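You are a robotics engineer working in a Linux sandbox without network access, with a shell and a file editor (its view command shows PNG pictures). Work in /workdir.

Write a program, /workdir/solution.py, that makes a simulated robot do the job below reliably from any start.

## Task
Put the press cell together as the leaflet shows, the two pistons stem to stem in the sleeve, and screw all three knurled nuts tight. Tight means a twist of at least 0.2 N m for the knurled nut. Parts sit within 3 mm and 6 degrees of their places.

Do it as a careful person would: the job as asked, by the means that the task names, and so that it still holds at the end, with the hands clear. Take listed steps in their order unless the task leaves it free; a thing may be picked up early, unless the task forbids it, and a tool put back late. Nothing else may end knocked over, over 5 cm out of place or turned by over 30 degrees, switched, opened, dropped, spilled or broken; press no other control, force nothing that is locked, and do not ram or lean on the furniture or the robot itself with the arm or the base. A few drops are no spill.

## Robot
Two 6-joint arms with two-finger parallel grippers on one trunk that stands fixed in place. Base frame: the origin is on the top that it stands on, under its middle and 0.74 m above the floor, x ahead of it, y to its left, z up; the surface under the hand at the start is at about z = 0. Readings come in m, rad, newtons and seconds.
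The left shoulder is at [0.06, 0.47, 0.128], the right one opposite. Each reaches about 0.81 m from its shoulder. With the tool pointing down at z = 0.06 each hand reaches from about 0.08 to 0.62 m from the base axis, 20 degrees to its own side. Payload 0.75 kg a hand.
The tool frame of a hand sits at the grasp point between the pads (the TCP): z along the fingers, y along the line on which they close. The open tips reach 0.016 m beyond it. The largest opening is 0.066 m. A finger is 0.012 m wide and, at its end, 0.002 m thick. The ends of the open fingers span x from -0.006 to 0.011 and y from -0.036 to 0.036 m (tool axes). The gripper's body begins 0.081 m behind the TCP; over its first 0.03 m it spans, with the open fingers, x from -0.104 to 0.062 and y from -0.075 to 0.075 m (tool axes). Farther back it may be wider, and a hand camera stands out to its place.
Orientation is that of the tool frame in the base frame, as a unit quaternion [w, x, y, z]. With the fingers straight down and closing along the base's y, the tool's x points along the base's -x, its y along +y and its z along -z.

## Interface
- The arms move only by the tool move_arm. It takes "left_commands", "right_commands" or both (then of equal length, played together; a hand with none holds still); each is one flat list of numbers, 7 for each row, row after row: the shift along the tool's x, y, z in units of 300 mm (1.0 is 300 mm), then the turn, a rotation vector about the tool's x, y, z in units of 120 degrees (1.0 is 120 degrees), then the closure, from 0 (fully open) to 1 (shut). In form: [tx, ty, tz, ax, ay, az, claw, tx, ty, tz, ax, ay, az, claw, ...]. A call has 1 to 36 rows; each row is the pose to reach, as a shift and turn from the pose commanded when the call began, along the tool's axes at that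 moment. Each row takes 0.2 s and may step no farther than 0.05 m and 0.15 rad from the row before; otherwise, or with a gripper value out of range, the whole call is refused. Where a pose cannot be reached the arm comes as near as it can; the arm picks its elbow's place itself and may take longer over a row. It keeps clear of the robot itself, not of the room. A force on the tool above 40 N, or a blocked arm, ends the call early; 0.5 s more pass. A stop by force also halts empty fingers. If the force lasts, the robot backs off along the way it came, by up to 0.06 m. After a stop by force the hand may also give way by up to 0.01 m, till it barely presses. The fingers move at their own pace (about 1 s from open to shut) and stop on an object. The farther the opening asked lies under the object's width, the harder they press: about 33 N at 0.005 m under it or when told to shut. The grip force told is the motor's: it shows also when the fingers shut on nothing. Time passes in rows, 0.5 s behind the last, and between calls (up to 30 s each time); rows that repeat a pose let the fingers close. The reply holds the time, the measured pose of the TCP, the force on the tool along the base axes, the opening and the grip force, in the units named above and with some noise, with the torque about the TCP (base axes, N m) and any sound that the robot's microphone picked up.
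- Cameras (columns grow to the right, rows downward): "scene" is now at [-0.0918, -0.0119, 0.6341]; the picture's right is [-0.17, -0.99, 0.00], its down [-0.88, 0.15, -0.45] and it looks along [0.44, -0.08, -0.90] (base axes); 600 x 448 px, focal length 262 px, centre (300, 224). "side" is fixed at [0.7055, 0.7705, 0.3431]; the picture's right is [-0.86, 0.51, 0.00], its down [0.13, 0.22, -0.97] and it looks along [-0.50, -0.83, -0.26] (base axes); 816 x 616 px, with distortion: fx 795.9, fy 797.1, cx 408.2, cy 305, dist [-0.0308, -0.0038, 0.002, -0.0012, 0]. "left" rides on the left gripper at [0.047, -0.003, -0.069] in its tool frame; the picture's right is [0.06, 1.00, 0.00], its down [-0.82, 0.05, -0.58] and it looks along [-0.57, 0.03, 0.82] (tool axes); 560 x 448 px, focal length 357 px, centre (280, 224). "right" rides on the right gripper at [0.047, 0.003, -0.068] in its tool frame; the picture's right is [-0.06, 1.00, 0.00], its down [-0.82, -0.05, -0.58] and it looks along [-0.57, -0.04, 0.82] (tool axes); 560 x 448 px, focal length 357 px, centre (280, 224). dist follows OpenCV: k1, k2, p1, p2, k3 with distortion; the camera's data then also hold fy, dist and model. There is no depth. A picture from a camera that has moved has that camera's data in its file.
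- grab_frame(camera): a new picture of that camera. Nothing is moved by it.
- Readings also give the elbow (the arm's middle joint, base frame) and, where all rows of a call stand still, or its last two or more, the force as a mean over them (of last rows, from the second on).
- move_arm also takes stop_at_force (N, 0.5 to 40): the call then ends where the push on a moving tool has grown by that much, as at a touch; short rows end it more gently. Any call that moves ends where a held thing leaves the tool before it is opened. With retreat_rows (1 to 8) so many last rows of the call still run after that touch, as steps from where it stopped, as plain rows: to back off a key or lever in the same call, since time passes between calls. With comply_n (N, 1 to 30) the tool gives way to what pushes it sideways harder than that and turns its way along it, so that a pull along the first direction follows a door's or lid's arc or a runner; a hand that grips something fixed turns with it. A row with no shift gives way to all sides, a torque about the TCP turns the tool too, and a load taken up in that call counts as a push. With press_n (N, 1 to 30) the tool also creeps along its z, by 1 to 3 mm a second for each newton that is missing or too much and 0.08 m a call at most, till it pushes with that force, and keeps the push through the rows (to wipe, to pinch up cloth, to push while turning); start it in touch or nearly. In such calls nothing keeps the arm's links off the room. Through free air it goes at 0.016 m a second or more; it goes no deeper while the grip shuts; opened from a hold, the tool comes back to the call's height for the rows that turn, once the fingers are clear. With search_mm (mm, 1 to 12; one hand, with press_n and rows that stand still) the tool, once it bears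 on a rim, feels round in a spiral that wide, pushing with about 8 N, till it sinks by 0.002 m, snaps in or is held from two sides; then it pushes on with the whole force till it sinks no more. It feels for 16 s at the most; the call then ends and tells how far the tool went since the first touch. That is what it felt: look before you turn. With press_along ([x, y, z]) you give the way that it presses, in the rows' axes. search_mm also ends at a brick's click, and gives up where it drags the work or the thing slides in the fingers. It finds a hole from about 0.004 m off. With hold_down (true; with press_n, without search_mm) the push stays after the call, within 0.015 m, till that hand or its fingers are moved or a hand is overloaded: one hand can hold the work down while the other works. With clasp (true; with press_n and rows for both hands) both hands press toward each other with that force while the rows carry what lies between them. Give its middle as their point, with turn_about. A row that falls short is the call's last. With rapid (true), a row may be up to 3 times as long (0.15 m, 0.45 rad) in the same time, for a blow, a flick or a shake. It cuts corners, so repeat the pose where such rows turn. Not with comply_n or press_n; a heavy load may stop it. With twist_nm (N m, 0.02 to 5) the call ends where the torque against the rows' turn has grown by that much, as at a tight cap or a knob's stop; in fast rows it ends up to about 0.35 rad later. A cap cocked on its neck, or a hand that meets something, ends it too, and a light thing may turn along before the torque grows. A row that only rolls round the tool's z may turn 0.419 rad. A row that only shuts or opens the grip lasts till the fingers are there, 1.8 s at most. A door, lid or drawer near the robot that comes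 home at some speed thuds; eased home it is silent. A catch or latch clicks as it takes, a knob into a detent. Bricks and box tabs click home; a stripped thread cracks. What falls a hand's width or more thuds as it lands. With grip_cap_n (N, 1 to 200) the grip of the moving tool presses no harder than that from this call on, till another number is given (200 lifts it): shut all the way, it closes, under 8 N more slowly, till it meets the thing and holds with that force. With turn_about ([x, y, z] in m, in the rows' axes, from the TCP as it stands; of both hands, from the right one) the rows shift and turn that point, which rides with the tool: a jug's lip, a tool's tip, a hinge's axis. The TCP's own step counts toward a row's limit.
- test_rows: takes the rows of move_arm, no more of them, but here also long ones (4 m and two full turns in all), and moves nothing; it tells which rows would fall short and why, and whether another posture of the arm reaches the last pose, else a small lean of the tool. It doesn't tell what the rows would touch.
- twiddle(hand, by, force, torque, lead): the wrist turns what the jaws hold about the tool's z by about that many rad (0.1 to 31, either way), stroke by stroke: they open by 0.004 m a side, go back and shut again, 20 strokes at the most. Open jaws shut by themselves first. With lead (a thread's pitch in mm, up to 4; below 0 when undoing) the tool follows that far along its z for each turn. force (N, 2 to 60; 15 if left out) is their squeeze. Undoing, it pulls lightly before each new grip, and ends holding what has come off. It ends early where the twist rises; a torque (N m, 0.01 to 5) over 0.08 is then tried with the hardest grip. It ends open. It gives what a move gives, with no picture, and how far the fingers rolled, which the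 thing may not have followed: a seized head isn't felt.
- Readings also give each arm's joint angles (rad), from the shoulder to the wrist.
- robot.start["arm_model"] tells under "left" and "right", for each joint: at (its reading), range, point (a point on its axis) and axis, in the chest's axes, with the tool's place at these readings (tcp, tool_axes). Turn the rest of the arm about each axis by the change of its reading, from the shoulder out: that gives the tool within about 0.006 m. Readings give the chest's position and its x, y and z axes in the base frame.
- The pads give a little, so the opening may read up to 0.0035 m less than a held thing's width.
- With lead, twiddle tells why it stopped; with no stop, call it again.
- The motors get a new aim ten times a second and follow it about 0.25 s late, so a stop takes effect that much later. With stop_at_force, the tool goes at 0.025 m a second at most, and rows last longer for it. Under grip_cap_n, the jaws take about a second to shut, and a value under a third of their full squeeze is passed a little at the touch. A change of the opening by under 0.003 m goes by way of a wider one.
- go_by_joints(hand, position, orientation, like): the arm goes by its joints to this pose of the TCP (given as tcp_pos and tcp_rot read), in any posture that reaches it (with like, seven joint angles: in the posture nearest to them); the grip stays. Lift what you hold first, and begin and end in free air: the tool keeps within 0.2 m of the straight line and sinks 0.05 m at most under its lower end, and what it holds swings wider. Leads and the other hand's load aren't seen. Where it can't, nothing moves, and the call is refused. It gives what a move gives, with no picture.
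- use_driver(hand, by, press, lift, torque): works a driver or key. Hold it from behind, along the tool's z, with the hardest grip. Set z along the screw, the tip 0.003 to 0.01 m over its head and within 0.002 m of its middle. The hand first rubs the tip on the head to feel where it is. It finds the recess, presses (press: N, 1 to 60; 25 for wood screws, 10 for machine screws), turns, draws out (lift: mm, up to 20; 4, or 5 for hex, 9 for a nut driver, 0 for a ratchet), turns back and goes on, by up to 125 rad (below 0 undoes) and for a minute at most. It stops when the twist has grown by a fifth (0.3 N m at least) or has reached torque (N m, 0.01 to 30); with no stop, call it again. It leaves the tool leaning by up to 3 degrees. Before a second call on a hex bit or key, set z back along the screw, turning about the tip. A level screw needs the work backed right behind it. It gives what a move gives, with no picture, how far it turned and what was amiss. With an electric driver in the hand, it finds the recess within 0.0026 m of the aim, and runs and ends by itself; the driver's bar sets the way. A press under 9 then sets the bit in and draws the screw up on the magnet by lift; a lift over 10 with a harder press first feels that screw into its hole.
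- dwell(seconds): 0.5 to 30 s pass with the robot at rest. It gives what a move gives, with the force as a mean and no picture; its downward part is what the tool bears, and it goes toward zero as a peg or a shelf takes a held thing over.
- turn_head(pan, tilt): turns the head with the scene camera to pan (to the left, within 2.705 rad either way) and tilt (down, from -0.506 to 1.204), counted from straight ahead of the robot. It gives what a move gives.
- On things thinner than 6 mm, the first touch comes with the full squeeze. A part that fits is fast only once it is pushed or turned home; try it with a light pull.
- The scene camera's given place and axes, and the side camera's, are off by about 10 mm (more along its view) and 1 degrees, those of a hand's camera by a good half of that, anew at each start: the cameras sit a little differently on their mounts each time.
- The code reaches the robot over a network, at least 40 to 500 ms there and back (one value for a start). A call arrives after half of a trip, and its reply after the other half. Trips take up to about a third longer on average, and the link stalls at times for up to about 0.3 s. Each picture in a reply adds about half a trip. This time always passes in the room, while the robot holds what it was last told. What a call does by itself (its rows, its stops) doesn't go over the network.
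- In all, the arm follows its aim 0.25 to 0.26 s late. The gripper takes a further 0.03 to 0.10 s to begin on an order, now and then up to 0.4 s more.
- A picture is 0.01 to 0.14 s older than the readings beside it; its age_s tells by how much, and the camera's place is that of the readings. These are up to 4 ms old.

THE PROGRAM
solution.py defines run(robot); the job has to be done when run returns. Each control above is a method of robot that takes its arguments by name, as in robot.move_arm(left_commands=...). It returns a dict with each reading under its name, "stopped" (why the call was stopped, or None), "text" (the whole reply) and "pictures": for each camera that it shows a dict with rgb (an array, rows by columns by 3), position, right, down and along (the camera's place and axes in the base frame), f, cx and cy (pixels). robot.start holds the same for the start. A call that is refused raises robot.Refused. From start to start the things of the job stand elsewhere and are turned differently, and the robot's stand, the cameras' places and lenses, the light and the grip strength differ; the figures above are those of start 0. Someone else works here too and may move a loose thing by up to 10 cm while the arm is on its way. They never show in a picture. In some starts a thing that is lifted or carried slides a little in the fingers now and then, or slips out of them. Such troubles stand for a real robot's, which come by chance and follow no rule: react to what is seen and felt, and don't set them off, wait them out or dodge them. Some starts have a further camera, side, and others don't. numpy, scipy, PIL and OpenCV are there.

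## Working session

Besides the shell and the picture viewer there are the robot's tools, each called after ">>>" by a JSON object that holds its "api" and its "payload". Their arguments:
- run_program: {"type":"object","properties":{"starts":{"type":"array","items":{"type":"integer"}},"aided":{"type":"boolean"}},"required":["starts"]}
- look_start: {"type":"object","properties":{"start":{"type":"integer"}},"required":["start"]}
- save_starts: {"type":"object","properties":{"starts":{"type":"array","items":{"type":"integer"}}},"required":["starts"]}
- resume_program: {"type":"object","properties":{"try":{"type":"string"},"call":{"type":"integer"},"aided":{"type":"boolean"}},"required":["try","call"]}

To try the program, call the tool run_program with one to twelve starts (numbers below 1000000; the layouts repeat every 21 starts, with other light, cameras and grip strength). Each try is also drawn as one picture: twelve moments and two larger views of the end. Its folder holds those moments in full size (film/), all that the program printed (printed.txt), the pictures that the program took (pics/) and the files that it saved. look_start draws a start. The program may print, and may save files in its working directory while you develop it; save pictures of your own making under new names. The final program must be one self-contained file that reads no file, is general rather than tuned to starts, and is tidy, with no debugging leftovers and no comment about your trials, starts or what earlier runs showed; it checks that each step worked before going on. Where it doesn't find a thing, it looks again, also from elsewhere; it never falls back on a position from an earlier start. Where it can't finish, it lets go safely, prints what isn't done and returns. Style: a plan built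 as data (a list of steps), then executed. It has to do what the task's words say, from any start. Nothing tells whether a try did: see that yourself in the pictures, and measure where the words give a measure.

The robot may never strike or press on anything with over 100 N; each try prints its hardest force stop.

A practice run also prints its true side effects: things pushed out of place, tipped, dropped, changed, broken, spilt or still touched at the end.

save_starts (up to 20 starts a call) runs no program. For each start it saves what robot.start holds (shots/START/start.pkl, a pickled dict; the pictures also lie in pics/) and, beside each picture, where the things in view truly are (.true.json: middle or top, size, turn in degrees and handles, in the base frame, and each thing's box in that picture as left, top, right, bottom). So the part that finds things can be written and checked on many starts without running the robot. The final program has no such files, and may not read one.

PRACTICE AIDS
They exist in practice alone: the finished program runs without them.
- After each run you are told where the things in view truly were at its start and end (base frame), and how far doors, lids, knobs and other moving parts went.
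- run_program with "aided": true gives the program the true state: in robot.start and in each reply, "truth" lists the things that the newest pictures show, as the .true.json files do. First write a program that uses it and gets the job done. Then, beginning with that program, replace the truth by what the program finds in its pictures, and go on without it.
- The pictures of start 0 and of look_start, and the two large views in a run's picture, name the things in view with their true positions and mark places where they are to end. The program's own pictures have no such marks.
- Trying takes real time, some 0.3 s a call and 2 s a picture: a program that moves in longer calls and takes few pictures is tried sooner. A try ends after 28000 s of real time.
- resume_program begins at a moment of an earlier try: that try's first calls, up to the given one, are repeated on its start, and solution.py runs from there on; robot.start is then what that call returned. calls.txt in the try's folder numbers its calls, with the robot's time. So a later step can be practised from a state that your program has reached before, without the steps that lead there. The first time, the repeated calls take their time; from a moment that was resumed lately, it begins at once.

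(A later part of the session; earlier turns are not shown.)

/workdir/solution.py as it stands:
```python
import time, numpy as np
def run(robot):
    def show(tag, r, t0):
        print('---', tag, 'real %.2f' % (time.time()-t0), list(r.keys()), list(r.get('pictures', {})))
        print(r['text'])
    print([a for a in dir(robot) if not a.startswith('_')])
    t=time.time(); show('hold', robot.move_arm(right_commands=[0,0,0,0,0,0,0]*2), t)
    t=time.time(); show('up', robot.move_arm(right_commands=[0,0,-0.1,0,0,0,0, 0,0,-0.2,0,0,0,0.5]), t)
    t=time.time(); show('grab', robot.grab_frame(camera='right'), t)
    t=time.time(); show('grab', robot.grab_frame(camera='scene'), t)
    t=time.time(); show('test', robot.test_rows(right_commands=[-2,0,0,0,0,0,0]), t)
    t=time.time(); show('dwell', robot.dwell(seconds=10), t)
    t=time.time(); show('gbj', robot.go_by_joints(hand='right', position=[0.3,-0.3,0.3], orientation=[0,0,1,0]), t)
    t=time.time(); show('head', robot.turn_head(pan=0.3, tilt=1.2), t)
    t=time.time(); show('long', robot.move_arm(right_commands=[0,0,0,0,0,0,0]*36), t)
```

```bash
mkdir -p /workdir/dev && cd /workdir/dev && cat > lib0.py <<'EOF'
import json, time
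import numpy as np
import cv2
from scipy.spatial.transform import Rotation as Rot

SIDE = {'left': 1.0, 'right': -1.0}
UPPER = np.hypot(0.3, 0.05955); BEND = np.arctan2(0.05955, 0.3); FORE = 0.3; HAND = 0.1997
TOOL = np.array([[0, 0, 1.], [0, 1, 0], [-1, 0, 0]])
def rx(a): c, s = np.cos(a), np.sin(a); return np.array([[1, 0, 0], [0, c, -s], [0, s, c]])
def ry(a): c, s = np.cos(a), np.sin(a); return np.array([[c, 0, s], [0, 1, 0], [-s, 0, c]])
def rz(a): c, s = np.cos(a), np.sin(a); return np.array([[c, -s, 0], [s, c, 0], [0, 0, 1]])
def pose(R, p):
    T = np.eye(4); T[:3, :3] = R; T[:3, 3] = p; return T
def inv(T): return pose(T[:3, :3].T, -T[:3, :3].T @ T[:3, 3])
def rotvec(R): return Rot.from_matrix(R).as_rotvec()
def rotm(v): return cv2.Rodrigues(np.asarray(v, float))[0]
def shoulder(h): return np.array([0.06, 0.47 * SIDE[h], 0.128])
def fk(h, q):
    s = -SIDE[h]
    B = rz(s * q[0]); F = B @ ry(q[1] + q[2] - np.pi / 2)
    e = shoulder(h) + B @ ry(q[1] + BEND) @ [0, 0, UPPER]
    w = e + F[:, 0] * FORE
    R = F @ rx(s * q[3]) @ ry(q[4]) @ rx(s * q[5]) @ TOOL
    return pose(R, w + R[:, 2] * HAND)
DOWN = np.diag([-1., 1, -1])
def read_pose(r, h):
    w, x, y, z = r[h + '_tcp_rot']
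    return pose(Rot.from_quat([x, y, z, w]).as_matrix(), r[h + '_tcp_pos'])
def read_q(r, h): return np.delete(np.array(r[h + '_joint angles']), 2)
def aim(p, az, lean=0.0, roll=0.0):
    """tool at p, leaning outward toward azimuth az"""
    return pose(rz(az) @ ry(-lean) @ DOWN @ rz(roll), p)

class Bot:
    def __init__(s, robot):
        s.r = robot; s.last = robot.start; s.n = 0
        s.cmd = {h: None for h in SIDE}; s.claw = {h: 0.0 for h in SIDE}
        s.f = open('log.jsonl', 'w')
    def call(s, name, tag='', **kw):
        r = getattr(s.r, name)(**kw); s.n += 1
        if 'left_tcp_pos' in r: s.last = r
        d = {k: v for k, v in s.last.items() if k not in ('pictures', 'text', 'arm_model', 'truth')}
        d.update(n=s.n, call=name, tag=tag, truth=r.get('truth'), cmd={h: None if s.cmd[h] is None else s.cmd[h].tolist() for h in SIDE})
        s.f.write(json.dumps(d) + '\n'); s.f.flush()
        if r.get('stopped'): print(s.n, name, tag, 'STOPPED', r['stopped'])
        return r
    def jump(s, h, T, tag=''):
        x, y, z, w = Rot.from_matrix(T[:3, :3]).as_quat()
        s.cmd[h] = T
        return s.call('go_by_joints', tag, hand=h, position=T[:3, 3].tolist(), orientation=[w, x, y, z])
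    def rows(s, h, Ts, claw=None, step=0.03, turn=0.12):
        rows = []; A = s.cmd[h]; I = inv(A)
        if claw is not None: s.claw[h] = claw
        for T in Ts:
            v = rotvec(A[:3, :3].T @ T[:3, :3]); d = T[:3, 3] - A[:3, 3]
            n = int(max(1, np.ceil(np.linalg.norm(d) / step), np.ceil(np.linalg.norm(v) / turn)))
            for k in range(1, n + 1):
                rows.append(pose(A[:3, :3] @ rotm(v * k / n), A[:3, 3] + d * k / n))
            A = T
        return rows
    def move(s, h, *Ts, claw=None, step=0.03, turn=0.12, tag='', **kw):
        P = s.rows(h, Ts, claw, step, turn)
        for i in range(0, len(P), 36):
            I = inv(s.cmd[h]); flat = []
            for T in P[i:i + 36]:
                D = I @ T
                flat += list(D[:3, 3] / 0.3) + list(rotvec(D[:3, :3]) / np.radians(120)) + [s.claw[h]]
            s.cmd[h] = T
            r = s.call('move_arm', tag, **{h + '_commands': [float(v) for v in flat]}, **kw)
        return r
    def pic(s, cam, tag=''):
        return s.call('grab_frame', tag, camera=cam)['pictures'][cam]
EOF
cat > e1.py <<'EOF'
def run(robot):
    b = Bot(robot)
    az = np.arctan2(-0.8294, -0.4953)
    b.jump('left', aim([0.45, 0.35, 0.25], 0))
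    b.jump('right', aim([0.30, -0.35, 0.25], 0.4))
    p = [0.52, 0.46, 0.2]
    for a in (az + np.pi, az + np.pi / 2, az):
        b.move('left', aim(p, a)); b.pic('side')
    b.move('left', aim(p, az), claw=1); b.move('left', aim(p, az), claw=1); b.pic('side')
    b.move('left', aim(p, az), claw=0.4); b.pic('side')
    b.move('left', aim(p, az + np.pi / 2), aim([0.5, 0.45, 0.26], az + np.pi, 0), aim([0.5, 0.45, 0.26], az + np.pi, 1.8)); b.pic('side')
    b.move('left', aim([0.35, 0.3, 0.2], -0.5), claw=0)
    for c in (0, 0.25, 0.5, 0.75, 1, 0):
        b.move('left', b.cmd['left'], claw=c); b.pic('left', 'claw')
    B = np.array([0.256, -0.127, 0])
    a = np.arctan2(0.343, 0.196); u = np.array([np.cos(a), np.sin(a), 0])
    for d, z, lean, yaw in ((0.08, 0.2, 0, 0), (0.1, 0.16, 0, 0), (0.04, 0.16, 0, 0), (0.0, 0.16, 0, 0), (0.0, 0.16, -0.5, 0), (0.0, 0.16, 0, -1.0), (0.0, 0.16, 0, -2.0), (0.0, 0.16, 0, 0), (0.0, 0.16, 0, 1.0), (0.0, 0.16, 0, 2.0), (0.1, 0.16, 0, 0), (0.11, 0.1, 0.5, 0), (0.11, 0.08, 0.9, 0)):
        b.move('right', aim(B - u * d + [0, 0, z], a + yaw, lean)); b.pic('right', 'base')
EOF
cat lib0.py e1.py > ../solution.py; python3 -c "
from lib0 import *
import pickle
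for s in (0,1,5):
    d=pickle.load(open(f'../shots/{s}/start.pkl','rb'))
    for h in SIDE:
        D=inv(fk(h,read_q(d,h)))@read_pose(d,h); print(D[:3,3].round(4),rotvec(D[:3,:3]).round(4))
        p=d['pictures'][h]; C=pose(np.array([p['right'],p['down'],p['along']]).T,p['position']); print((inv(read_pose(d,h))@C)[:3].round(4).tolist(),p['f'],p['cx'],p['cy'],p.get('dist'))
for s in range(40):
    d=pickle.load(open(f'../shots/{s}/start.pkl','rb'))
    print(s,[(c,p['f'],p['rgb'].shape[:2],'dist' in p) for c,p in d['pictures'].items()]) if s%4==0 else 0
"
```

```text
[-0.0001 -0.      0.0005] [-0.0003 -0.0015  0.0006]
[[0.0608, -0.8174, -0.5729, 0.0474], [0.9982, 0.05, 0.0345, -0.0034], [0.0005, -0.574, 0.8188, -0.0682]] 357.4 280.0 224.0 None
[-0.0001 -0.0005 -0.0002] [ 0.0007 -0.0007  0.    ]
[[-0.06, -0.8173, -0.5729, 0.0471], [0.9981, -0.0487, -0.0352, 0.0046], [0.0008, -0.574, 0.8188, -0.0675]] 357.4 280.0 224.0 None
[-0.0003 -0.0004  0.0005] [ 0.0019 -0.0014  0.0013]
[[0.061, -0.8167, -0.5738, 0.0473], [0.9981, 0.0493, 0.0359, -0.0025], [-0.001, -0.575, 0.8182, -0.068]] 357.4 280.0 224.0 None
[0.0001 0.0002 0.0003] [ 0.0002 -0.0007 -0.0013]
[[-0.0593, -0.8167, -0.5739, 0.046], [0.9982, -0.0483, -0.0344, 0.0014], [0.0003, -0.575, 0.8182, -0.0676]] 357.4 280.0 224.0 None
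[ 0.0001  0.0002 -0.0001] [-0.0011 -0.0004 -0.001 ]
[[0.0602, -0.8164, -0.5743, 0.0474], [0.9982, 0.0502, 0.0333, -0.0024], [0.0016, -0.5753, 0.8179, -0.0678]] 357.4 280.0 224.0 None
[-0.0003  0.0002 -0.0001] [ 0.0003 -0.0012 -0.001 ]
[[-0.0594, -0.8162, -0.5747, 0.0458], [0.9982, -0.0485, -0.0343, 0.0021], [0.0001, -0.5757, 0.8176, -0.0677]] 357.4 280.0 224.0 None
0 [('scene', 261.9, (448, 600), False), ('right', 357.4, (448, 560), False), ('left', 357.4, (448, 560), False), ('side', 795.9, (616, 816), True)]
4 [('scene', 239.1, (448, 600), False), ('right', 357.4, (448, 560), False), ('left', 357.4, (448, 560), False), ('side', 795.9, (616, 816), True)]
8 [('scene', 248.4, (448, 600), False), ('right', 357.4, (448, 560), False), ('left', 357.4, (448, 560), False), ('side', 606.4, (616, 816), True)]
12 [('scene', 288.5, (448, 600), False), ('right', 357.4, (448, 560), False), ('left', 357.4, (448, 560), False), ('side', 795.9, (616, 816), True)]
16 [('scene', 289.1, (448, 600), False), ('right', 357.4, (448, 560), False), ('left', 357.4, (448, 560), False), ('side', 795.9, (616, 816), True)]
20 [('scene', 266.1, (448, 600), False), ('right', 357.4, (448, 560), False), ('left', 357.4, (448, 560), False), ('side', 692.1, (616, 816), True)]
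24 [('scene', 310.1, (448, 600), False), ('right', 357.4, (448, 560), False), ('left', 357.4, (448, 560), False), ('side', 795.9, (616, 816), True)]
28 [('scene', 296.9, (448, 600), False), ('right', 357.4, (448, 560), False), ('left', 357.4, (448, 560), False), ('side', 795.9, (616, 816), True)]
32 [('scene', 229.4, (448, 600), False), ('right', 357.4, (448, 560), False), ('left', 357.4, (448, 560), False), ('side', 757.2, (616, 816), True)]
36 [('scene', 237.3, (448, 600), False), ('right', 357.4, (448, 560), False), ('left', 357.4, (448, 560), False), ('side', 795.9, (616, 816), True)]
```

>>> {"api": "run_program", "payload": {"starts": [0], "aided": true}}

```text
start 0: the program ran to its end; ended at 68 s after 55 calls; force stops 0; side effects: none; picture: runs/005_start0/film.png
truly, at the start (base frame, m): press cell base middle [0.256, -0.127, 0.062], turned 60.0 degrees; insulating cup middle [0.11, 0.005, 0.006], turned 88.0 degrees; cell piston middle [0.042, -0.23, 0.018], turned 99.0 degrees; pellet sleeve middle [-0.005, -0.292, 0.02], turned -13.0 degrees; steel jacket middle [0.304, -0.26, 0.015], turned -162.0 degrees; cell piston middle [0.385, 0.025, 0.018], turned 40.0 degrees; insulating cup middle [0.284, 0.0, 0.006], turned 117.0 degrees; three-armed top plate middle [0.147, 0.224, 0.006], turned -88.0 degrees; knurled nut middle [0.325, 0.15, 0.009], turned 78.0 degrees; knurled nut middle [0.04, 0.075, 0.009], turned 115.0 degrees; knurled nut middle [0.22, 0.363, 0.009], turned -88.0 degrees
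truly, at the end (base frame, m): press cell base middle [0.256, -0.127, 0.062], turned 60.0 degrees; insulating cup middle [0.11, 0.005, 0.006], turned 88.0 degrees; cell piston middle [0.042, -0.23, 0.018], turned 99.0 degrees; pellet sleeve middle [-0.005, -0.292, 0.02], turned -13.0 degrees; steel jacket middle [0.304, -0.26, 0.015], turned -162.0 degrees; cell piston middle [0.385, 0.025, 0.018], turned 40.0 degrees; insulating cup middle [0.284, 0.0, 0.006], turned 117.0 degrees; three-armed top plate middle [0.147, 0.224, 0.006], turned -88.0 degrees; knurled nut middle [0.325, 0.15, 0.009], turned 78.0 degrees; knurled nut middle [0.04, 0.075, 0.009], turned 115.0 degrees; knurled nut middle [0.22, 0.363, 0.009], turned -88.0 degrees; leaflet middle [-0.17, -0.043, 0.133], turned 89.0 degrees
```

```bash
cd /workdir; cat runs/005_start0/printed.txt; ls runs/005_start0 runs/005_start0/pics | grep -v json | tr '\n' ' '
cat > dev/mont.py <<'EOF'
#!/usr/bin/env python3
import sys,cv2,numpy as np,os
out,cols,scale=sys.argv[1],int(sys.argv[2]),float(sys.argv[3]); fs=sys.argv[4:]
crop=os.environ.get('CROP'); g=float(os.environ.get('GAMMA',1))
ims=[]
for f in fs:
    a=cv2.imread(f)
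    if crop: x0,y0,x1,y1=map(int,crop.split(',')); a=a[y0:y1,x0:x1]
    if g!=1: a=(255*(a/255.)**g).astype(np.uint8)
    a=cv2.resize(a,None,fx=scale,fy=scale,interpolation=cv2.INTER_CUBIC if scale>1 else cv2.INTER_AREA)
    cv2.putText(a,os.path.basename(f)[:-4],(3,14),0,0.5,(0,255,255),1); ims.append(a)
H=max(a.shape[0] for a in ims);W=max(a.shape[1] for a in ims)
rows=(len(ims)+cols-1)//cols; M=np.zeros((rows*H,cols*W,3),np.uint8)
for i,a in enumerate(ims): M[i//cols*H:i//cols*H+a.shape[0],i%cols*W:i%cols*W+a.shape[1]]=a
cv2.imwrite(out,M)
EOF
chmod +x dev/mont.py; cd runs/005_start0/pics; GAMMA=0.6 CROP=120,0,700,450 /workdir/dev/mont.py /workdir/v/a.png 3 1 $(ls *_side.png | tail -6); /workdir/dev/mont.py /workdir/v/b.png 4 0.85 $(ls *_right.png | tail -12)
```

```text
runs/005_start0: calls.txt film film.png pics printed.txt solution.py  runs/005_start0/pics: 000_left.png 000_right.png 000_scene.png 000_side.png 005_side.png 007_side.png 010_side.png 013_side.png 015_side.png 019_side.png 023_left.png 025_left.png 027_left.png 029_left.png 032_left.png 034_left.png 036_right.png 039_right.png 041_right.png 043_right.png 045_right.png 048_right.png 050_right.png 053_right.png 055_right.png 058_right.png 060_right.png 063_right.png 065_right.png 
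```

View /workdir/v/a.png

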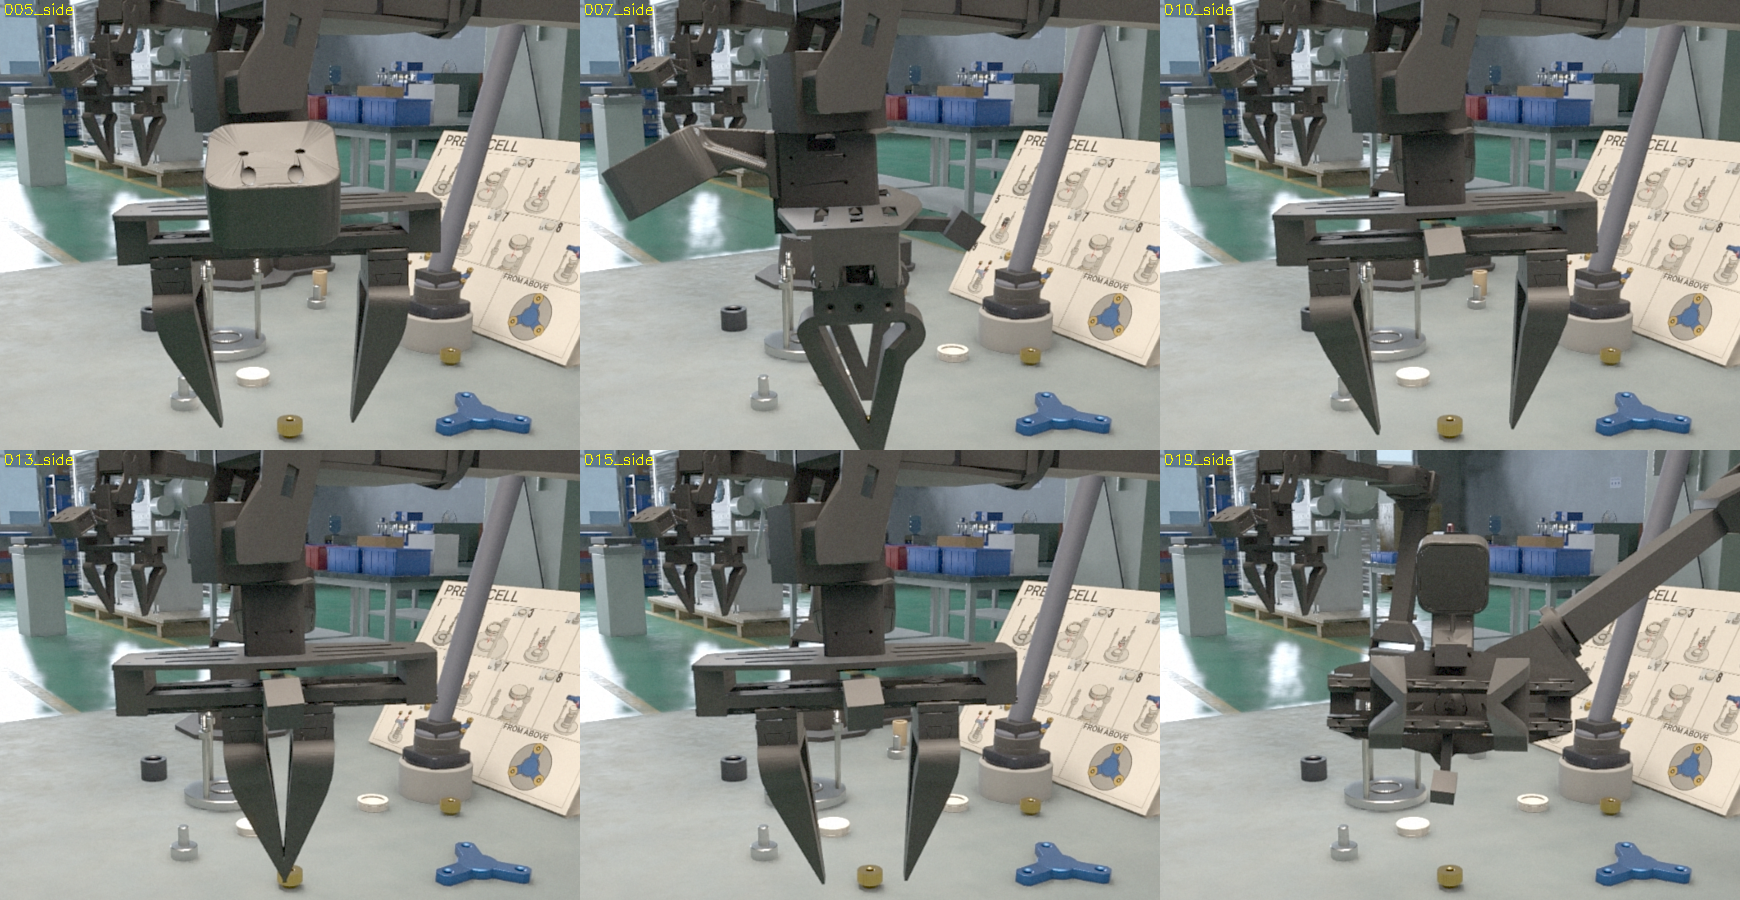

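View /workdir/v/b.png

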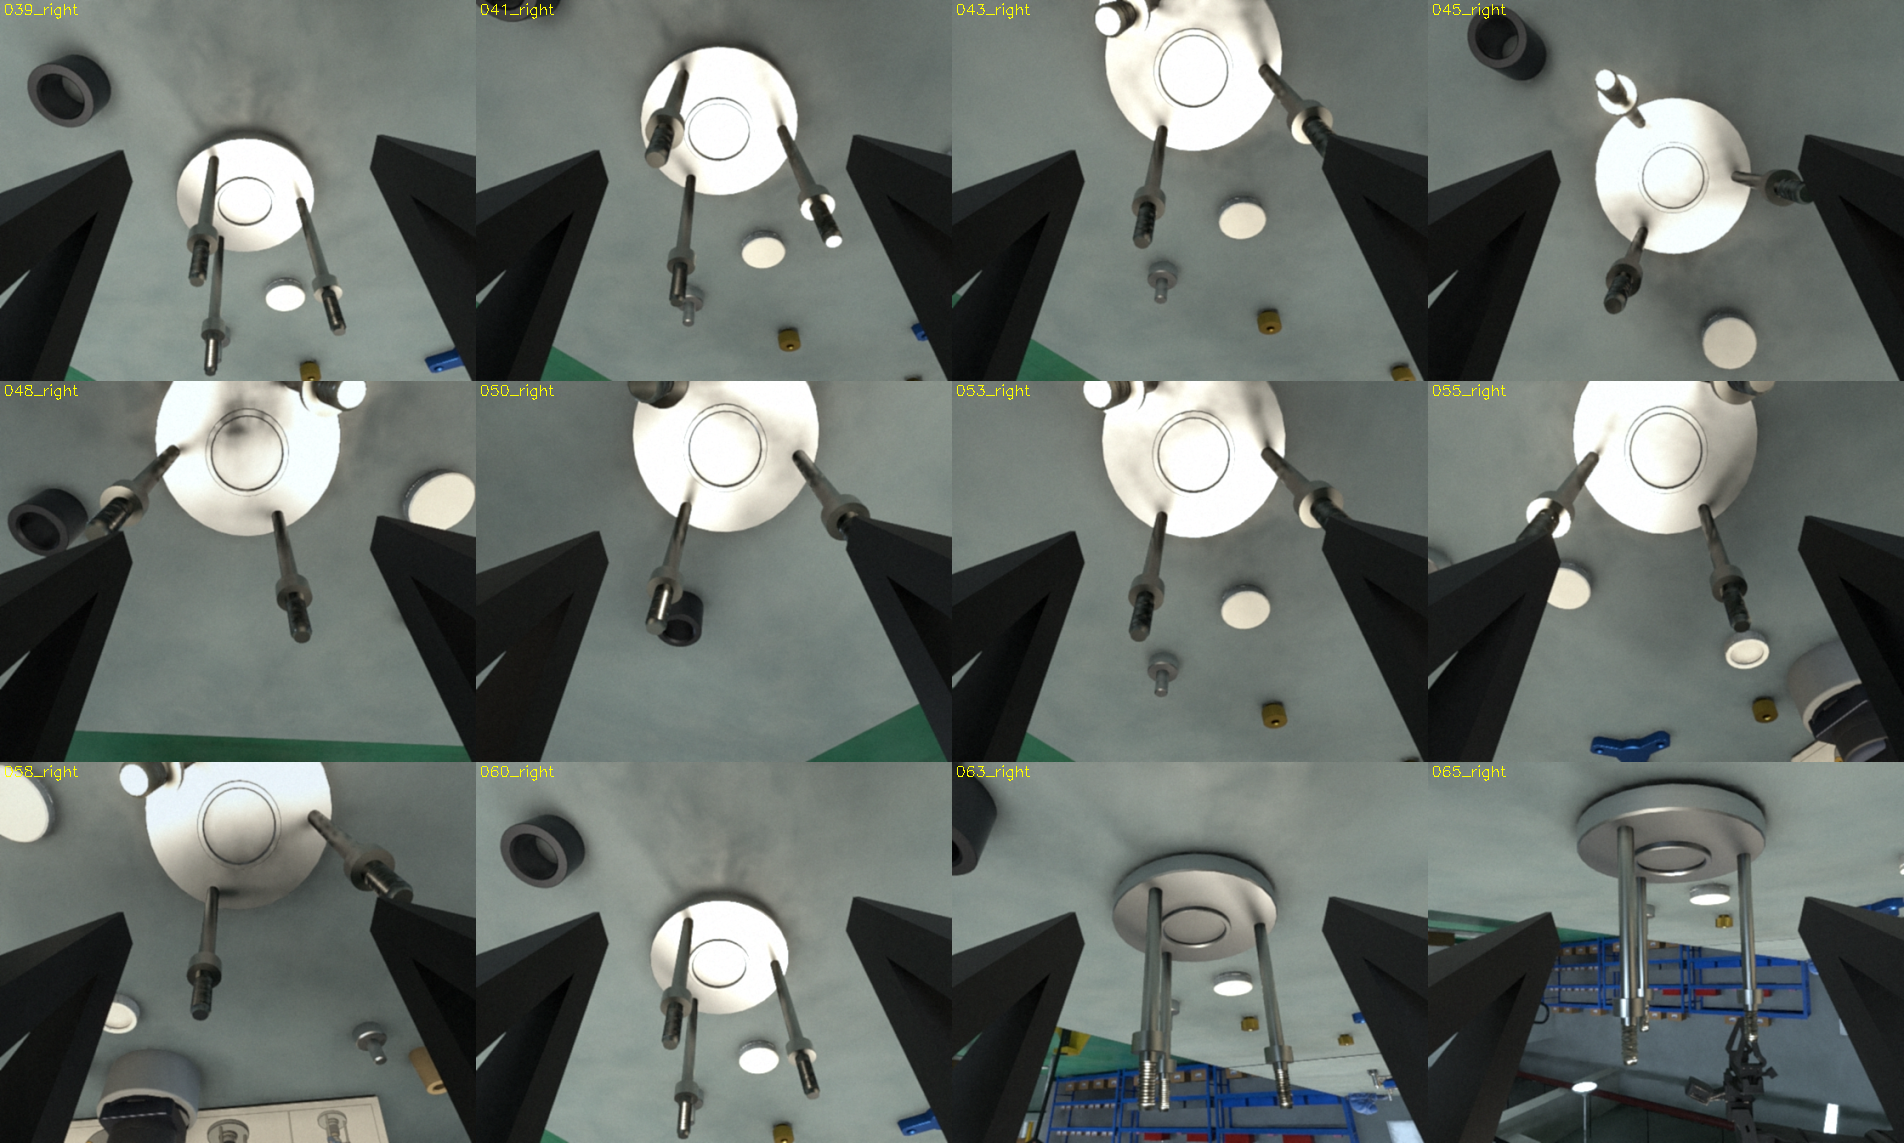

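```bash
cd /workdir; cat > dev/zoom.py <<'EOF'
#!/usr/bin/env python3
# zoom.py out scale file:x0,y0,x1,y1 ...   (with pixel ticks)
import sys,cv2,numpy as np,os
out,sc=sys.argv[1],float(sys.argv[2]); g=float(os.environ.get('GAMMA',1)); ims=[]
for s in sys.argv[3:]:
    f,c=s.split(':'); x0,y0,x1,y1=map(int,c.split(','))
    a=cv2.imread(f)[y0:y1,x0:x1]; a=(255*(a/255.)**g).astype(np.uint8)
    a=cv2.resize(a,None,fx=sc,fy=sc,interpolation=cv2.INTER_CUBIC)
    for x in range(-(-x0//20)*20,x1,20):
        X=int((x-x0+.5)*sc); cv2.line(a,(X,0),(X,8),(0,255,255)); cv2.putText(a,str(x),(X-12,20),0,0.4,(0,255,255))
        for y in range(-(-y0//20)*20,y1,20): cv2.circle(a,(X,int((y-y0+.5)*sc)),1,(0,0,255),-1)
    for y in range(-(-y0//20)*20,y1,20):
        Y=int((y-y0+.5)*sc); cv2.putText(a,str(y),(0,Y+4),0,0.4,(0,255,255))
    ims.append(a)
H=max(a.shape[0] for a in ims)
cv2.imwrite(out,np.hstack([np.pad(a,((0,H-a.shape[0]),(0,4),(0,0))) for a in ims]))
EOF
chmod +x dev/zoom.py; cd runs/005_start0/pics; /workdir/dev/zoom.py /workdir/v/a.png 3 063_right.png:170,90,420,430 065_right.png:160,15,420,370;  GAMMA=0.55 /workdir/dev/zoom.py /workdir/v/b.png 2.4 007_side.png:130,110,540,480 015_side.png:225,170,570,450
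```

```text
(no output)
```

View /workdir/v/a.png

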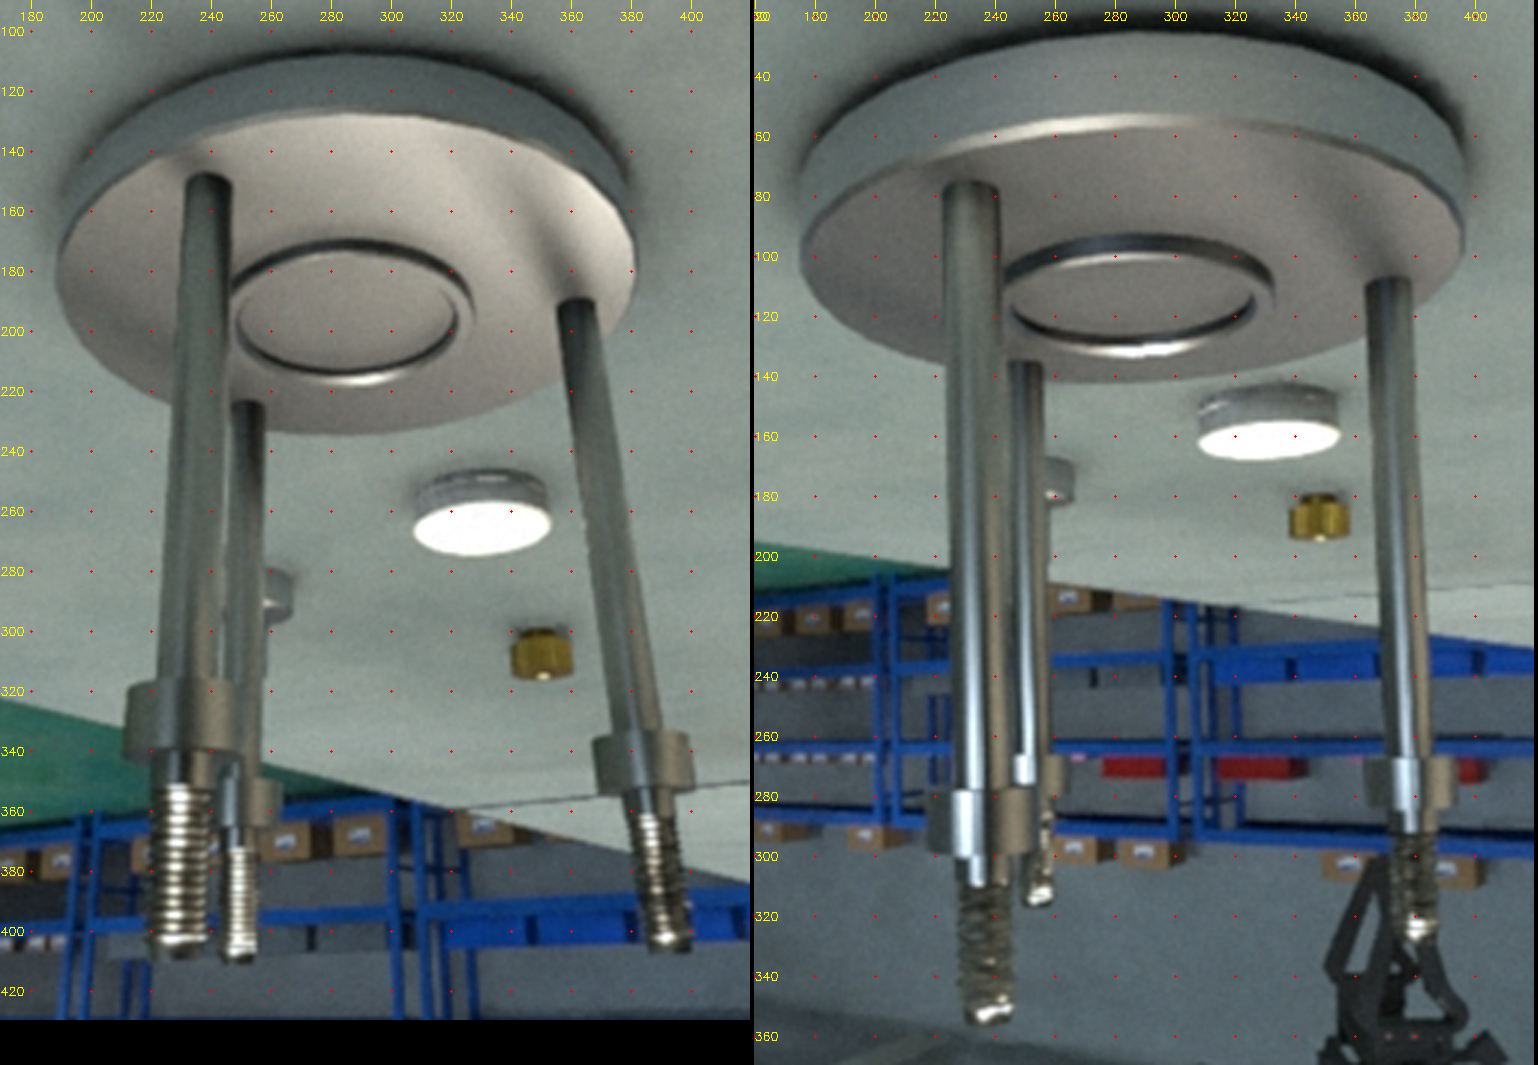

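View /workdir/v/b.png

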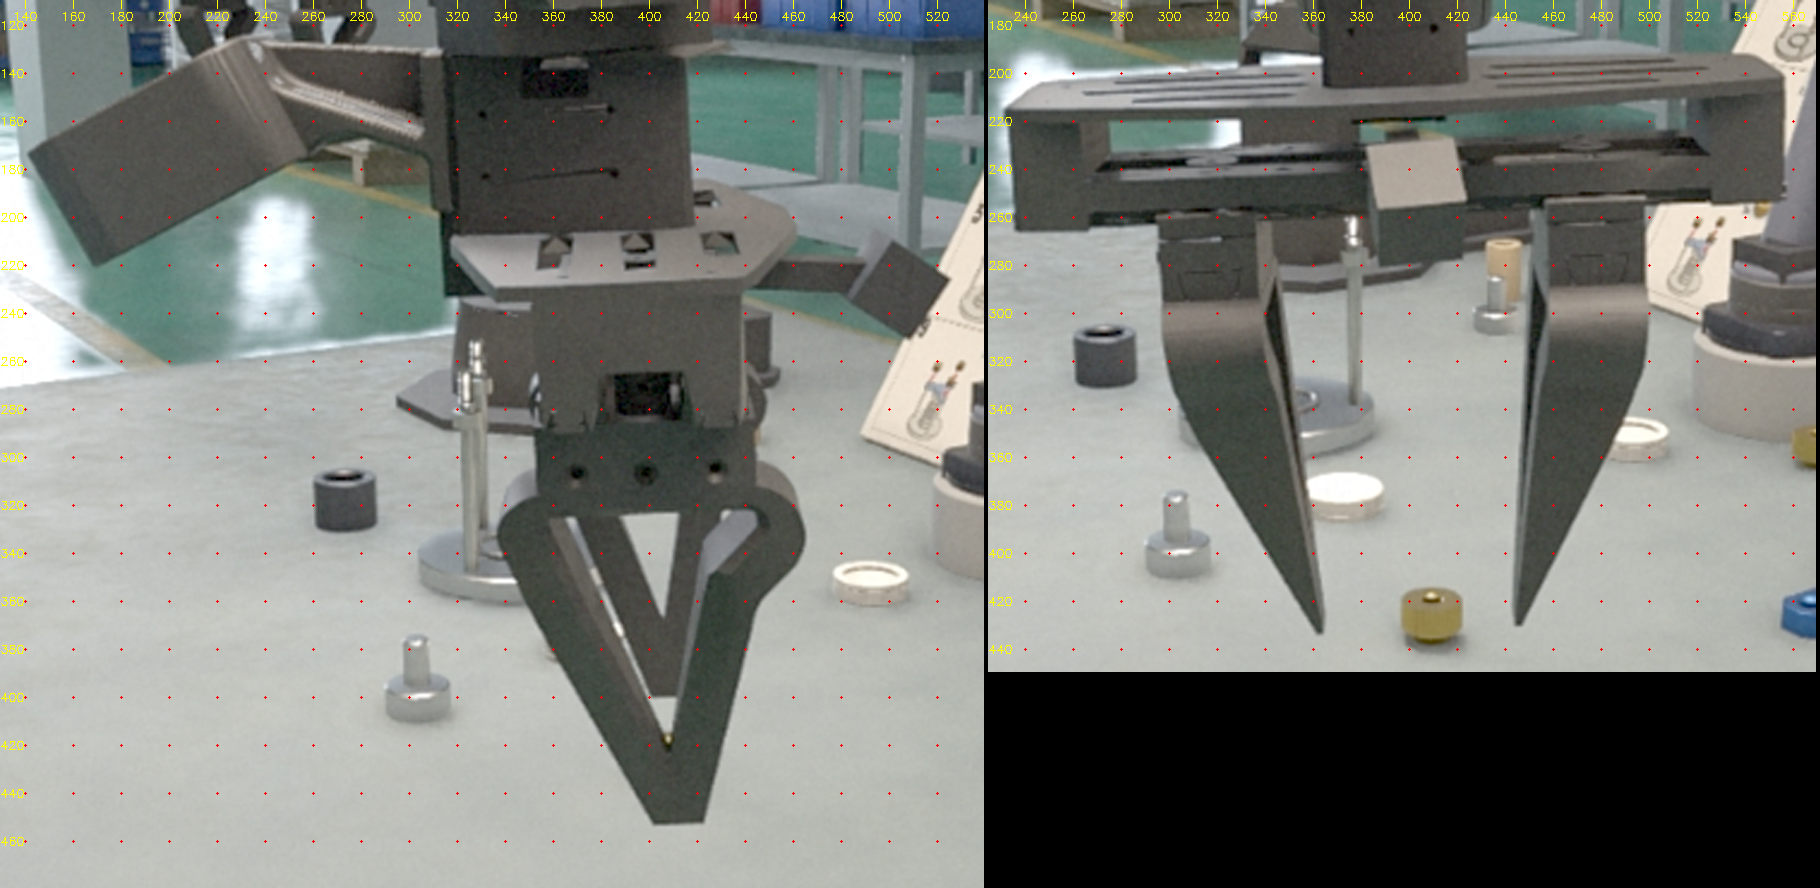

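```bash
cd /workdir/dev; cat > vis0.py <<'EOF'
from lib0 import *
import glob, os
def load(run):
    L=[json.loads(l) for l in open(f'/workdir/runs/{run}/log.jsonl')]
    P=[l for l in L if l['call']=='grab_frame']
    F=sorted([f for f in glob.glob(f'/workdir/runs/{run}/pics/*.png') if not os.path.basename(f).startswith('000')],key=lambda f:int(os.path.basename(f).split('_')[0]))
    for p,f in zip(P,F):
        p['file']=f; p['cam']=f.split('_')[-1][:-4]; p['pic']=json.load(open(f[:-4]+'.json'))
    return L,P
class View:
    def __init__(s,p):
        c=p['pic']; s.rgb=cv2.imread(p['file'])[:,:,::-1]
        s.T=pose(np.array([c['right'],c['down'],c['along']]).T,c['position']); u,_,v=np.linalg.svd(s.T[:3,:3]); s.T[:3,:3]=u@v
        s.f=c['f']; s.c=np.array([c['cx'],c['cy']])-0.5
        s.img=cv2.GaussianBlur(np.sqrt(s.rgb.astype(np.float32)+4)*16,(0,0),0.7)
        s.mask=None
    def px(s,P): return P[...,:2]/P[...,2:]*s.f+s.c
def edges(tubes,eye,step=0.002,check=True):
    P=[];D=[];I=[]
    for k,(x,y,ri,ro,z0,z1) in enumerate(tubes):
        for j,(r,z) in enumerate(((ro,z0),(ro,z1),(ri,z0),(ri,z1))):
            if r<=0: continue
            n=max(12,int(2*np.pi*r/step)); a=np.arange(n)*2*np.pi/n
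            P.append(np.c_[x+r*np.cos(a),y+r*np.sin(a),np.full(n,z)]); D.append(np.c_[-np.sin(a),np.cos(a),0*a]); I.append(np.full(n,k*10+j))
        d=np.hypot(eye[0]-x,eye[1]-y)
        if d>ro*1.05:
            n=max(2,int((z1-z0)/step)); z=z0+(np.arange(n)+.5)/n*(z1-z0)
            for sg in (-1,1):
                a=np.arctan2(eye[1]-y,eye[0]-x)+sg*np.arccos(ro/d)
                P.append(np.c_[np.full(n,x+ro*np.cos(a)),np.full(n,y+ro*np.sin(a)),z]); D.append(np.tile([0,0,1.],(n,1))); I.append(np.full(n,k*10+4))
    P=np.vstack(P);D=np.vstack(D);I=np.concatenate(I)
    ok=~hidden(tubes,P,eye)
    return P[ok],D[ok],I[ok]
def hidden(tubes,P,eye,eps=1e-4):
    t=np.asarray(tubes); V=eye-P; vz=np.where(abs(V[:,2:])<1e-9,1e-9,V[:,2:])
    a=(t[:,4]+eps-P[:,2:])/vz; b=(t[:,5]-eps-P[:,2:])/vz
    lo=np.clip(np.minimum(a,b),0,1); hi=np.clip(np.maximum(a,b),0,1)
    ox=P[:,:1]-t[:,0]; oy=P[:,1:2]-t[:,1]; vx=V[:,:1]; vy=V[:,1:2]
    m=np.clip(-(ox*vx+oy*vy)/(vx*vx+vy*vy+1e-12),lo,hi)
    r=lambda s:np.hypot(ox+s*vx,oy+s*vy)
    return ((hi>lo)&(r(m)<t[:,3]-eps)&(np.maximum(r(lo),r(hi))>t[:,2]+eps)).any(1)
def xf(T,P): return P@T[:3,:3].T+T[:3,3]
def normals(v,T,P,D):
    u=v.px(xf(T,P)); t=v.px(xf(T,P+D*1e-4))-u; L=np.linalg.norm(t,axis=1,keepdims=True)+1e-12; t/=L
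    return u,np.c_[-t[:,1],t[:,0]],L[:,0]/1e-4
def peaks(v,u,n,w):
    o=np.arange(-w-1,w+1.01,0.5); t=np.c_[n[:,1],-n[:,0]]; S=0
    for k in (-1,0,1):
        X=(u+k*t)[:,None]+o[None,:,None]*n[:,None]
        S=S+cv2.remap(v.img,X[...,0].astype(np.float32),X[...,1].astype(np.float32),cv2.INTER_CUBIC,borderMode=cv2.BORDER_REPLICATE)/3
    g=np.sqrt(((S[:,2:]-S[:,:-2])**2).mean(2)); a,b,c=g[:,:-2],g[:,1:-1],g[:,2:]
    pk=(b>a)&(b>=c); off=o[2:-2]+0.25*(a-c)/np.minimum(a-2*b+c,-1e-6)*pk
    return off,pk*b**2/(b**2+16)
def fit(v,tubes,T,sig=(6,4,2.5,1.5,1,0.7,0.7),ret=False,step=0.002):
    T=T.copy()
    for s in sig:
        P,D,I=edges(tubes,inv(T)[:3,3],step); u,n,L=normals(v,T,P,D)
        ok=(u[:,0]>3)&(u[:,1]>3)&(u[:,0]<v.img.shape[1]-4)&(u[:,1]<v.img.shape[0]-4)
        if v.mask is not None: ok[ok]=~v.mask[u[ok,1].astype(int),u[ok,0].astype(int)]
        P,D,I,u,n,L=[a[ok] for a in (P,D,I,u,n,L)]
        off,st=peaks(v,u,n,int(2.5*s+1.5))
        for it in range(4):
            C=xf(T,P); cur=((v.px(C)-u)*n).sum(1); e=off-cur[:,None]
            w=st*np.exp(-e*e/(2*s*s)); W=w.sum(1); r=(w*e).sum(1)/(W+1e-9); wt=W/(W+0.3)*np.minimum(1,L*step/3)
            G=np.c_[n*v.f/C[:,2:],-(n*C[:,:2]).sum(1)*v.f/C[:,2]**2]; J=np.c_[G,np.cross(C,G)]
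            H=J.T@(J*wt[:,None]); d=np.linalg.solve(H+np.diag([1e4]*3+[1e2]*3)*s*s,J.T@(wt*r))
            T=pose(rotm(d[3:]),d[:3])@T
    return (T,dict(P=P,I=I,r=r,wt=wt,G=G,J=J,H=H,W=W)) if ret else T
def draw(v,items,sc=2,crop=None):
    a=cv2.resize(np.ascontiguousarray(v.rgb[:,:,::-1]),None,fx=sc,fy=sc,interpolation=cv2.INTER_CUBIC)
    for tubes,T,col in items:
        P,D,I=edges(tubes,inv(T)[:3,3],0.0015)
        for x,y in (v.px(xf(T,P))+.5)*sc-.5:
            if abs(x)+abs(y)<1e4: cv2.circle(a,(int(round(x)),int(round(y))),0 if sc<2 else 1,col,-1)
    if crop: a=a[int(crop[1]*sc):int(crop[3]*sc),int(crop[0]*sc):int(crop[2]*sc)]
    return a
def shift_search(v,tubes,T,R=40):
    P,D,I=edges(tubes,inv(T)[:3,3],0.003); u,n,L=normals(v,T,P,D)
    g=cv2.GaussianBlur(v.img,(0,0),1.0); gx=cv2.Sobel(g,-1,1,0)/8; gy=cv2.Sobel(g,-1,0,1)/8
    A=(gx*gx-gy*gy).mean(2);B=(2*gx*gy).mean(2);M=np.hypot(A,B)+9; A/=M;B/=M
    if v.mask is not None: A[v.mask]=0;B[v.mask]=0
    A=np.pad(cv2.GaussianBlur(A,(0,0),1.5),2*R);B=np.pad(cv2.GaussianBlur(B,(0,0),1.5),2*R); S=0
    for (x,y),(a,b) in zip(np.round(u).astype(int),n):
        if -R<=x<v.img.shape[1]+R and -R<=y<v.img.shape[0]+R: S=S+A[y+R:y+3*R+1,x+R:x+3*R+1]*(a*a-b*b)+B[y+R:y+3*R+1,x+R:x+3*R+1]*2*a*b
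    y,x=np.unravel_index(S.argmax(),S.shape); c=xf(T,P).mean(0); c2=np.r_[(v.px(c)+[x-R,y-R]-v.c)/v.f,1]
    w=np.cross(c/np.linalg.norm(c),c2/np.linalg.norm(c2))
    return pose(rotm(w),[0,0,0])@T
def base_tubes(R=45,ph=0,zd=12,zr=15,ri=20.5,ro=24,zc0=93,zc1=101,rc=7.5):
    t=[(0,0,0,55,0,zd),(0,0,ri,ro,zd,zr)]
    for k in range(3):
        x,y=R*np.cos(ph+k*2*np.pi/3),R*np.sin(ph+k*2*np.pi/3)
        t+=[(x,y,0,4,zd,zc0),(x,y,0,rc,zc0,zc1),(x,y,0,4,zc1,125)]
    return np.array(t)/1000
def grid(ims,cols):
    H=max(a.shape[0] for a in ims);W=max(a.shape[1] for a in ims)
    M=np.zeros(((len(ims)+cols-1)//cols*H,cols*W,3),np.uint8)
    for i,a in enumerate(ims): M[i//cols*H:i//cols*H+a.shape[0],i%cols*W:i%cols*W+a.shape[1]]=a
    return M
EOF
cat > t1.py <<'EOF'
from vis0 import *
L,P=load('005_start0'); ims=[]
B=pose(rz(np.radians(60)),[0.256,-0.127,0]); tb=base_tubes(ph=np.pi/2)
for p in [p for p in P if p['cam']=='right'][::3]:
    v=View(p); T0=inv(v.T)@B
    ims.append(draw(v,[(tb,T0,(0,0,255))],1))
cv2.imwrite('../v/a.png',grid(ims,3))
EOF
python3 t1.py
```

```text
(no output)
```

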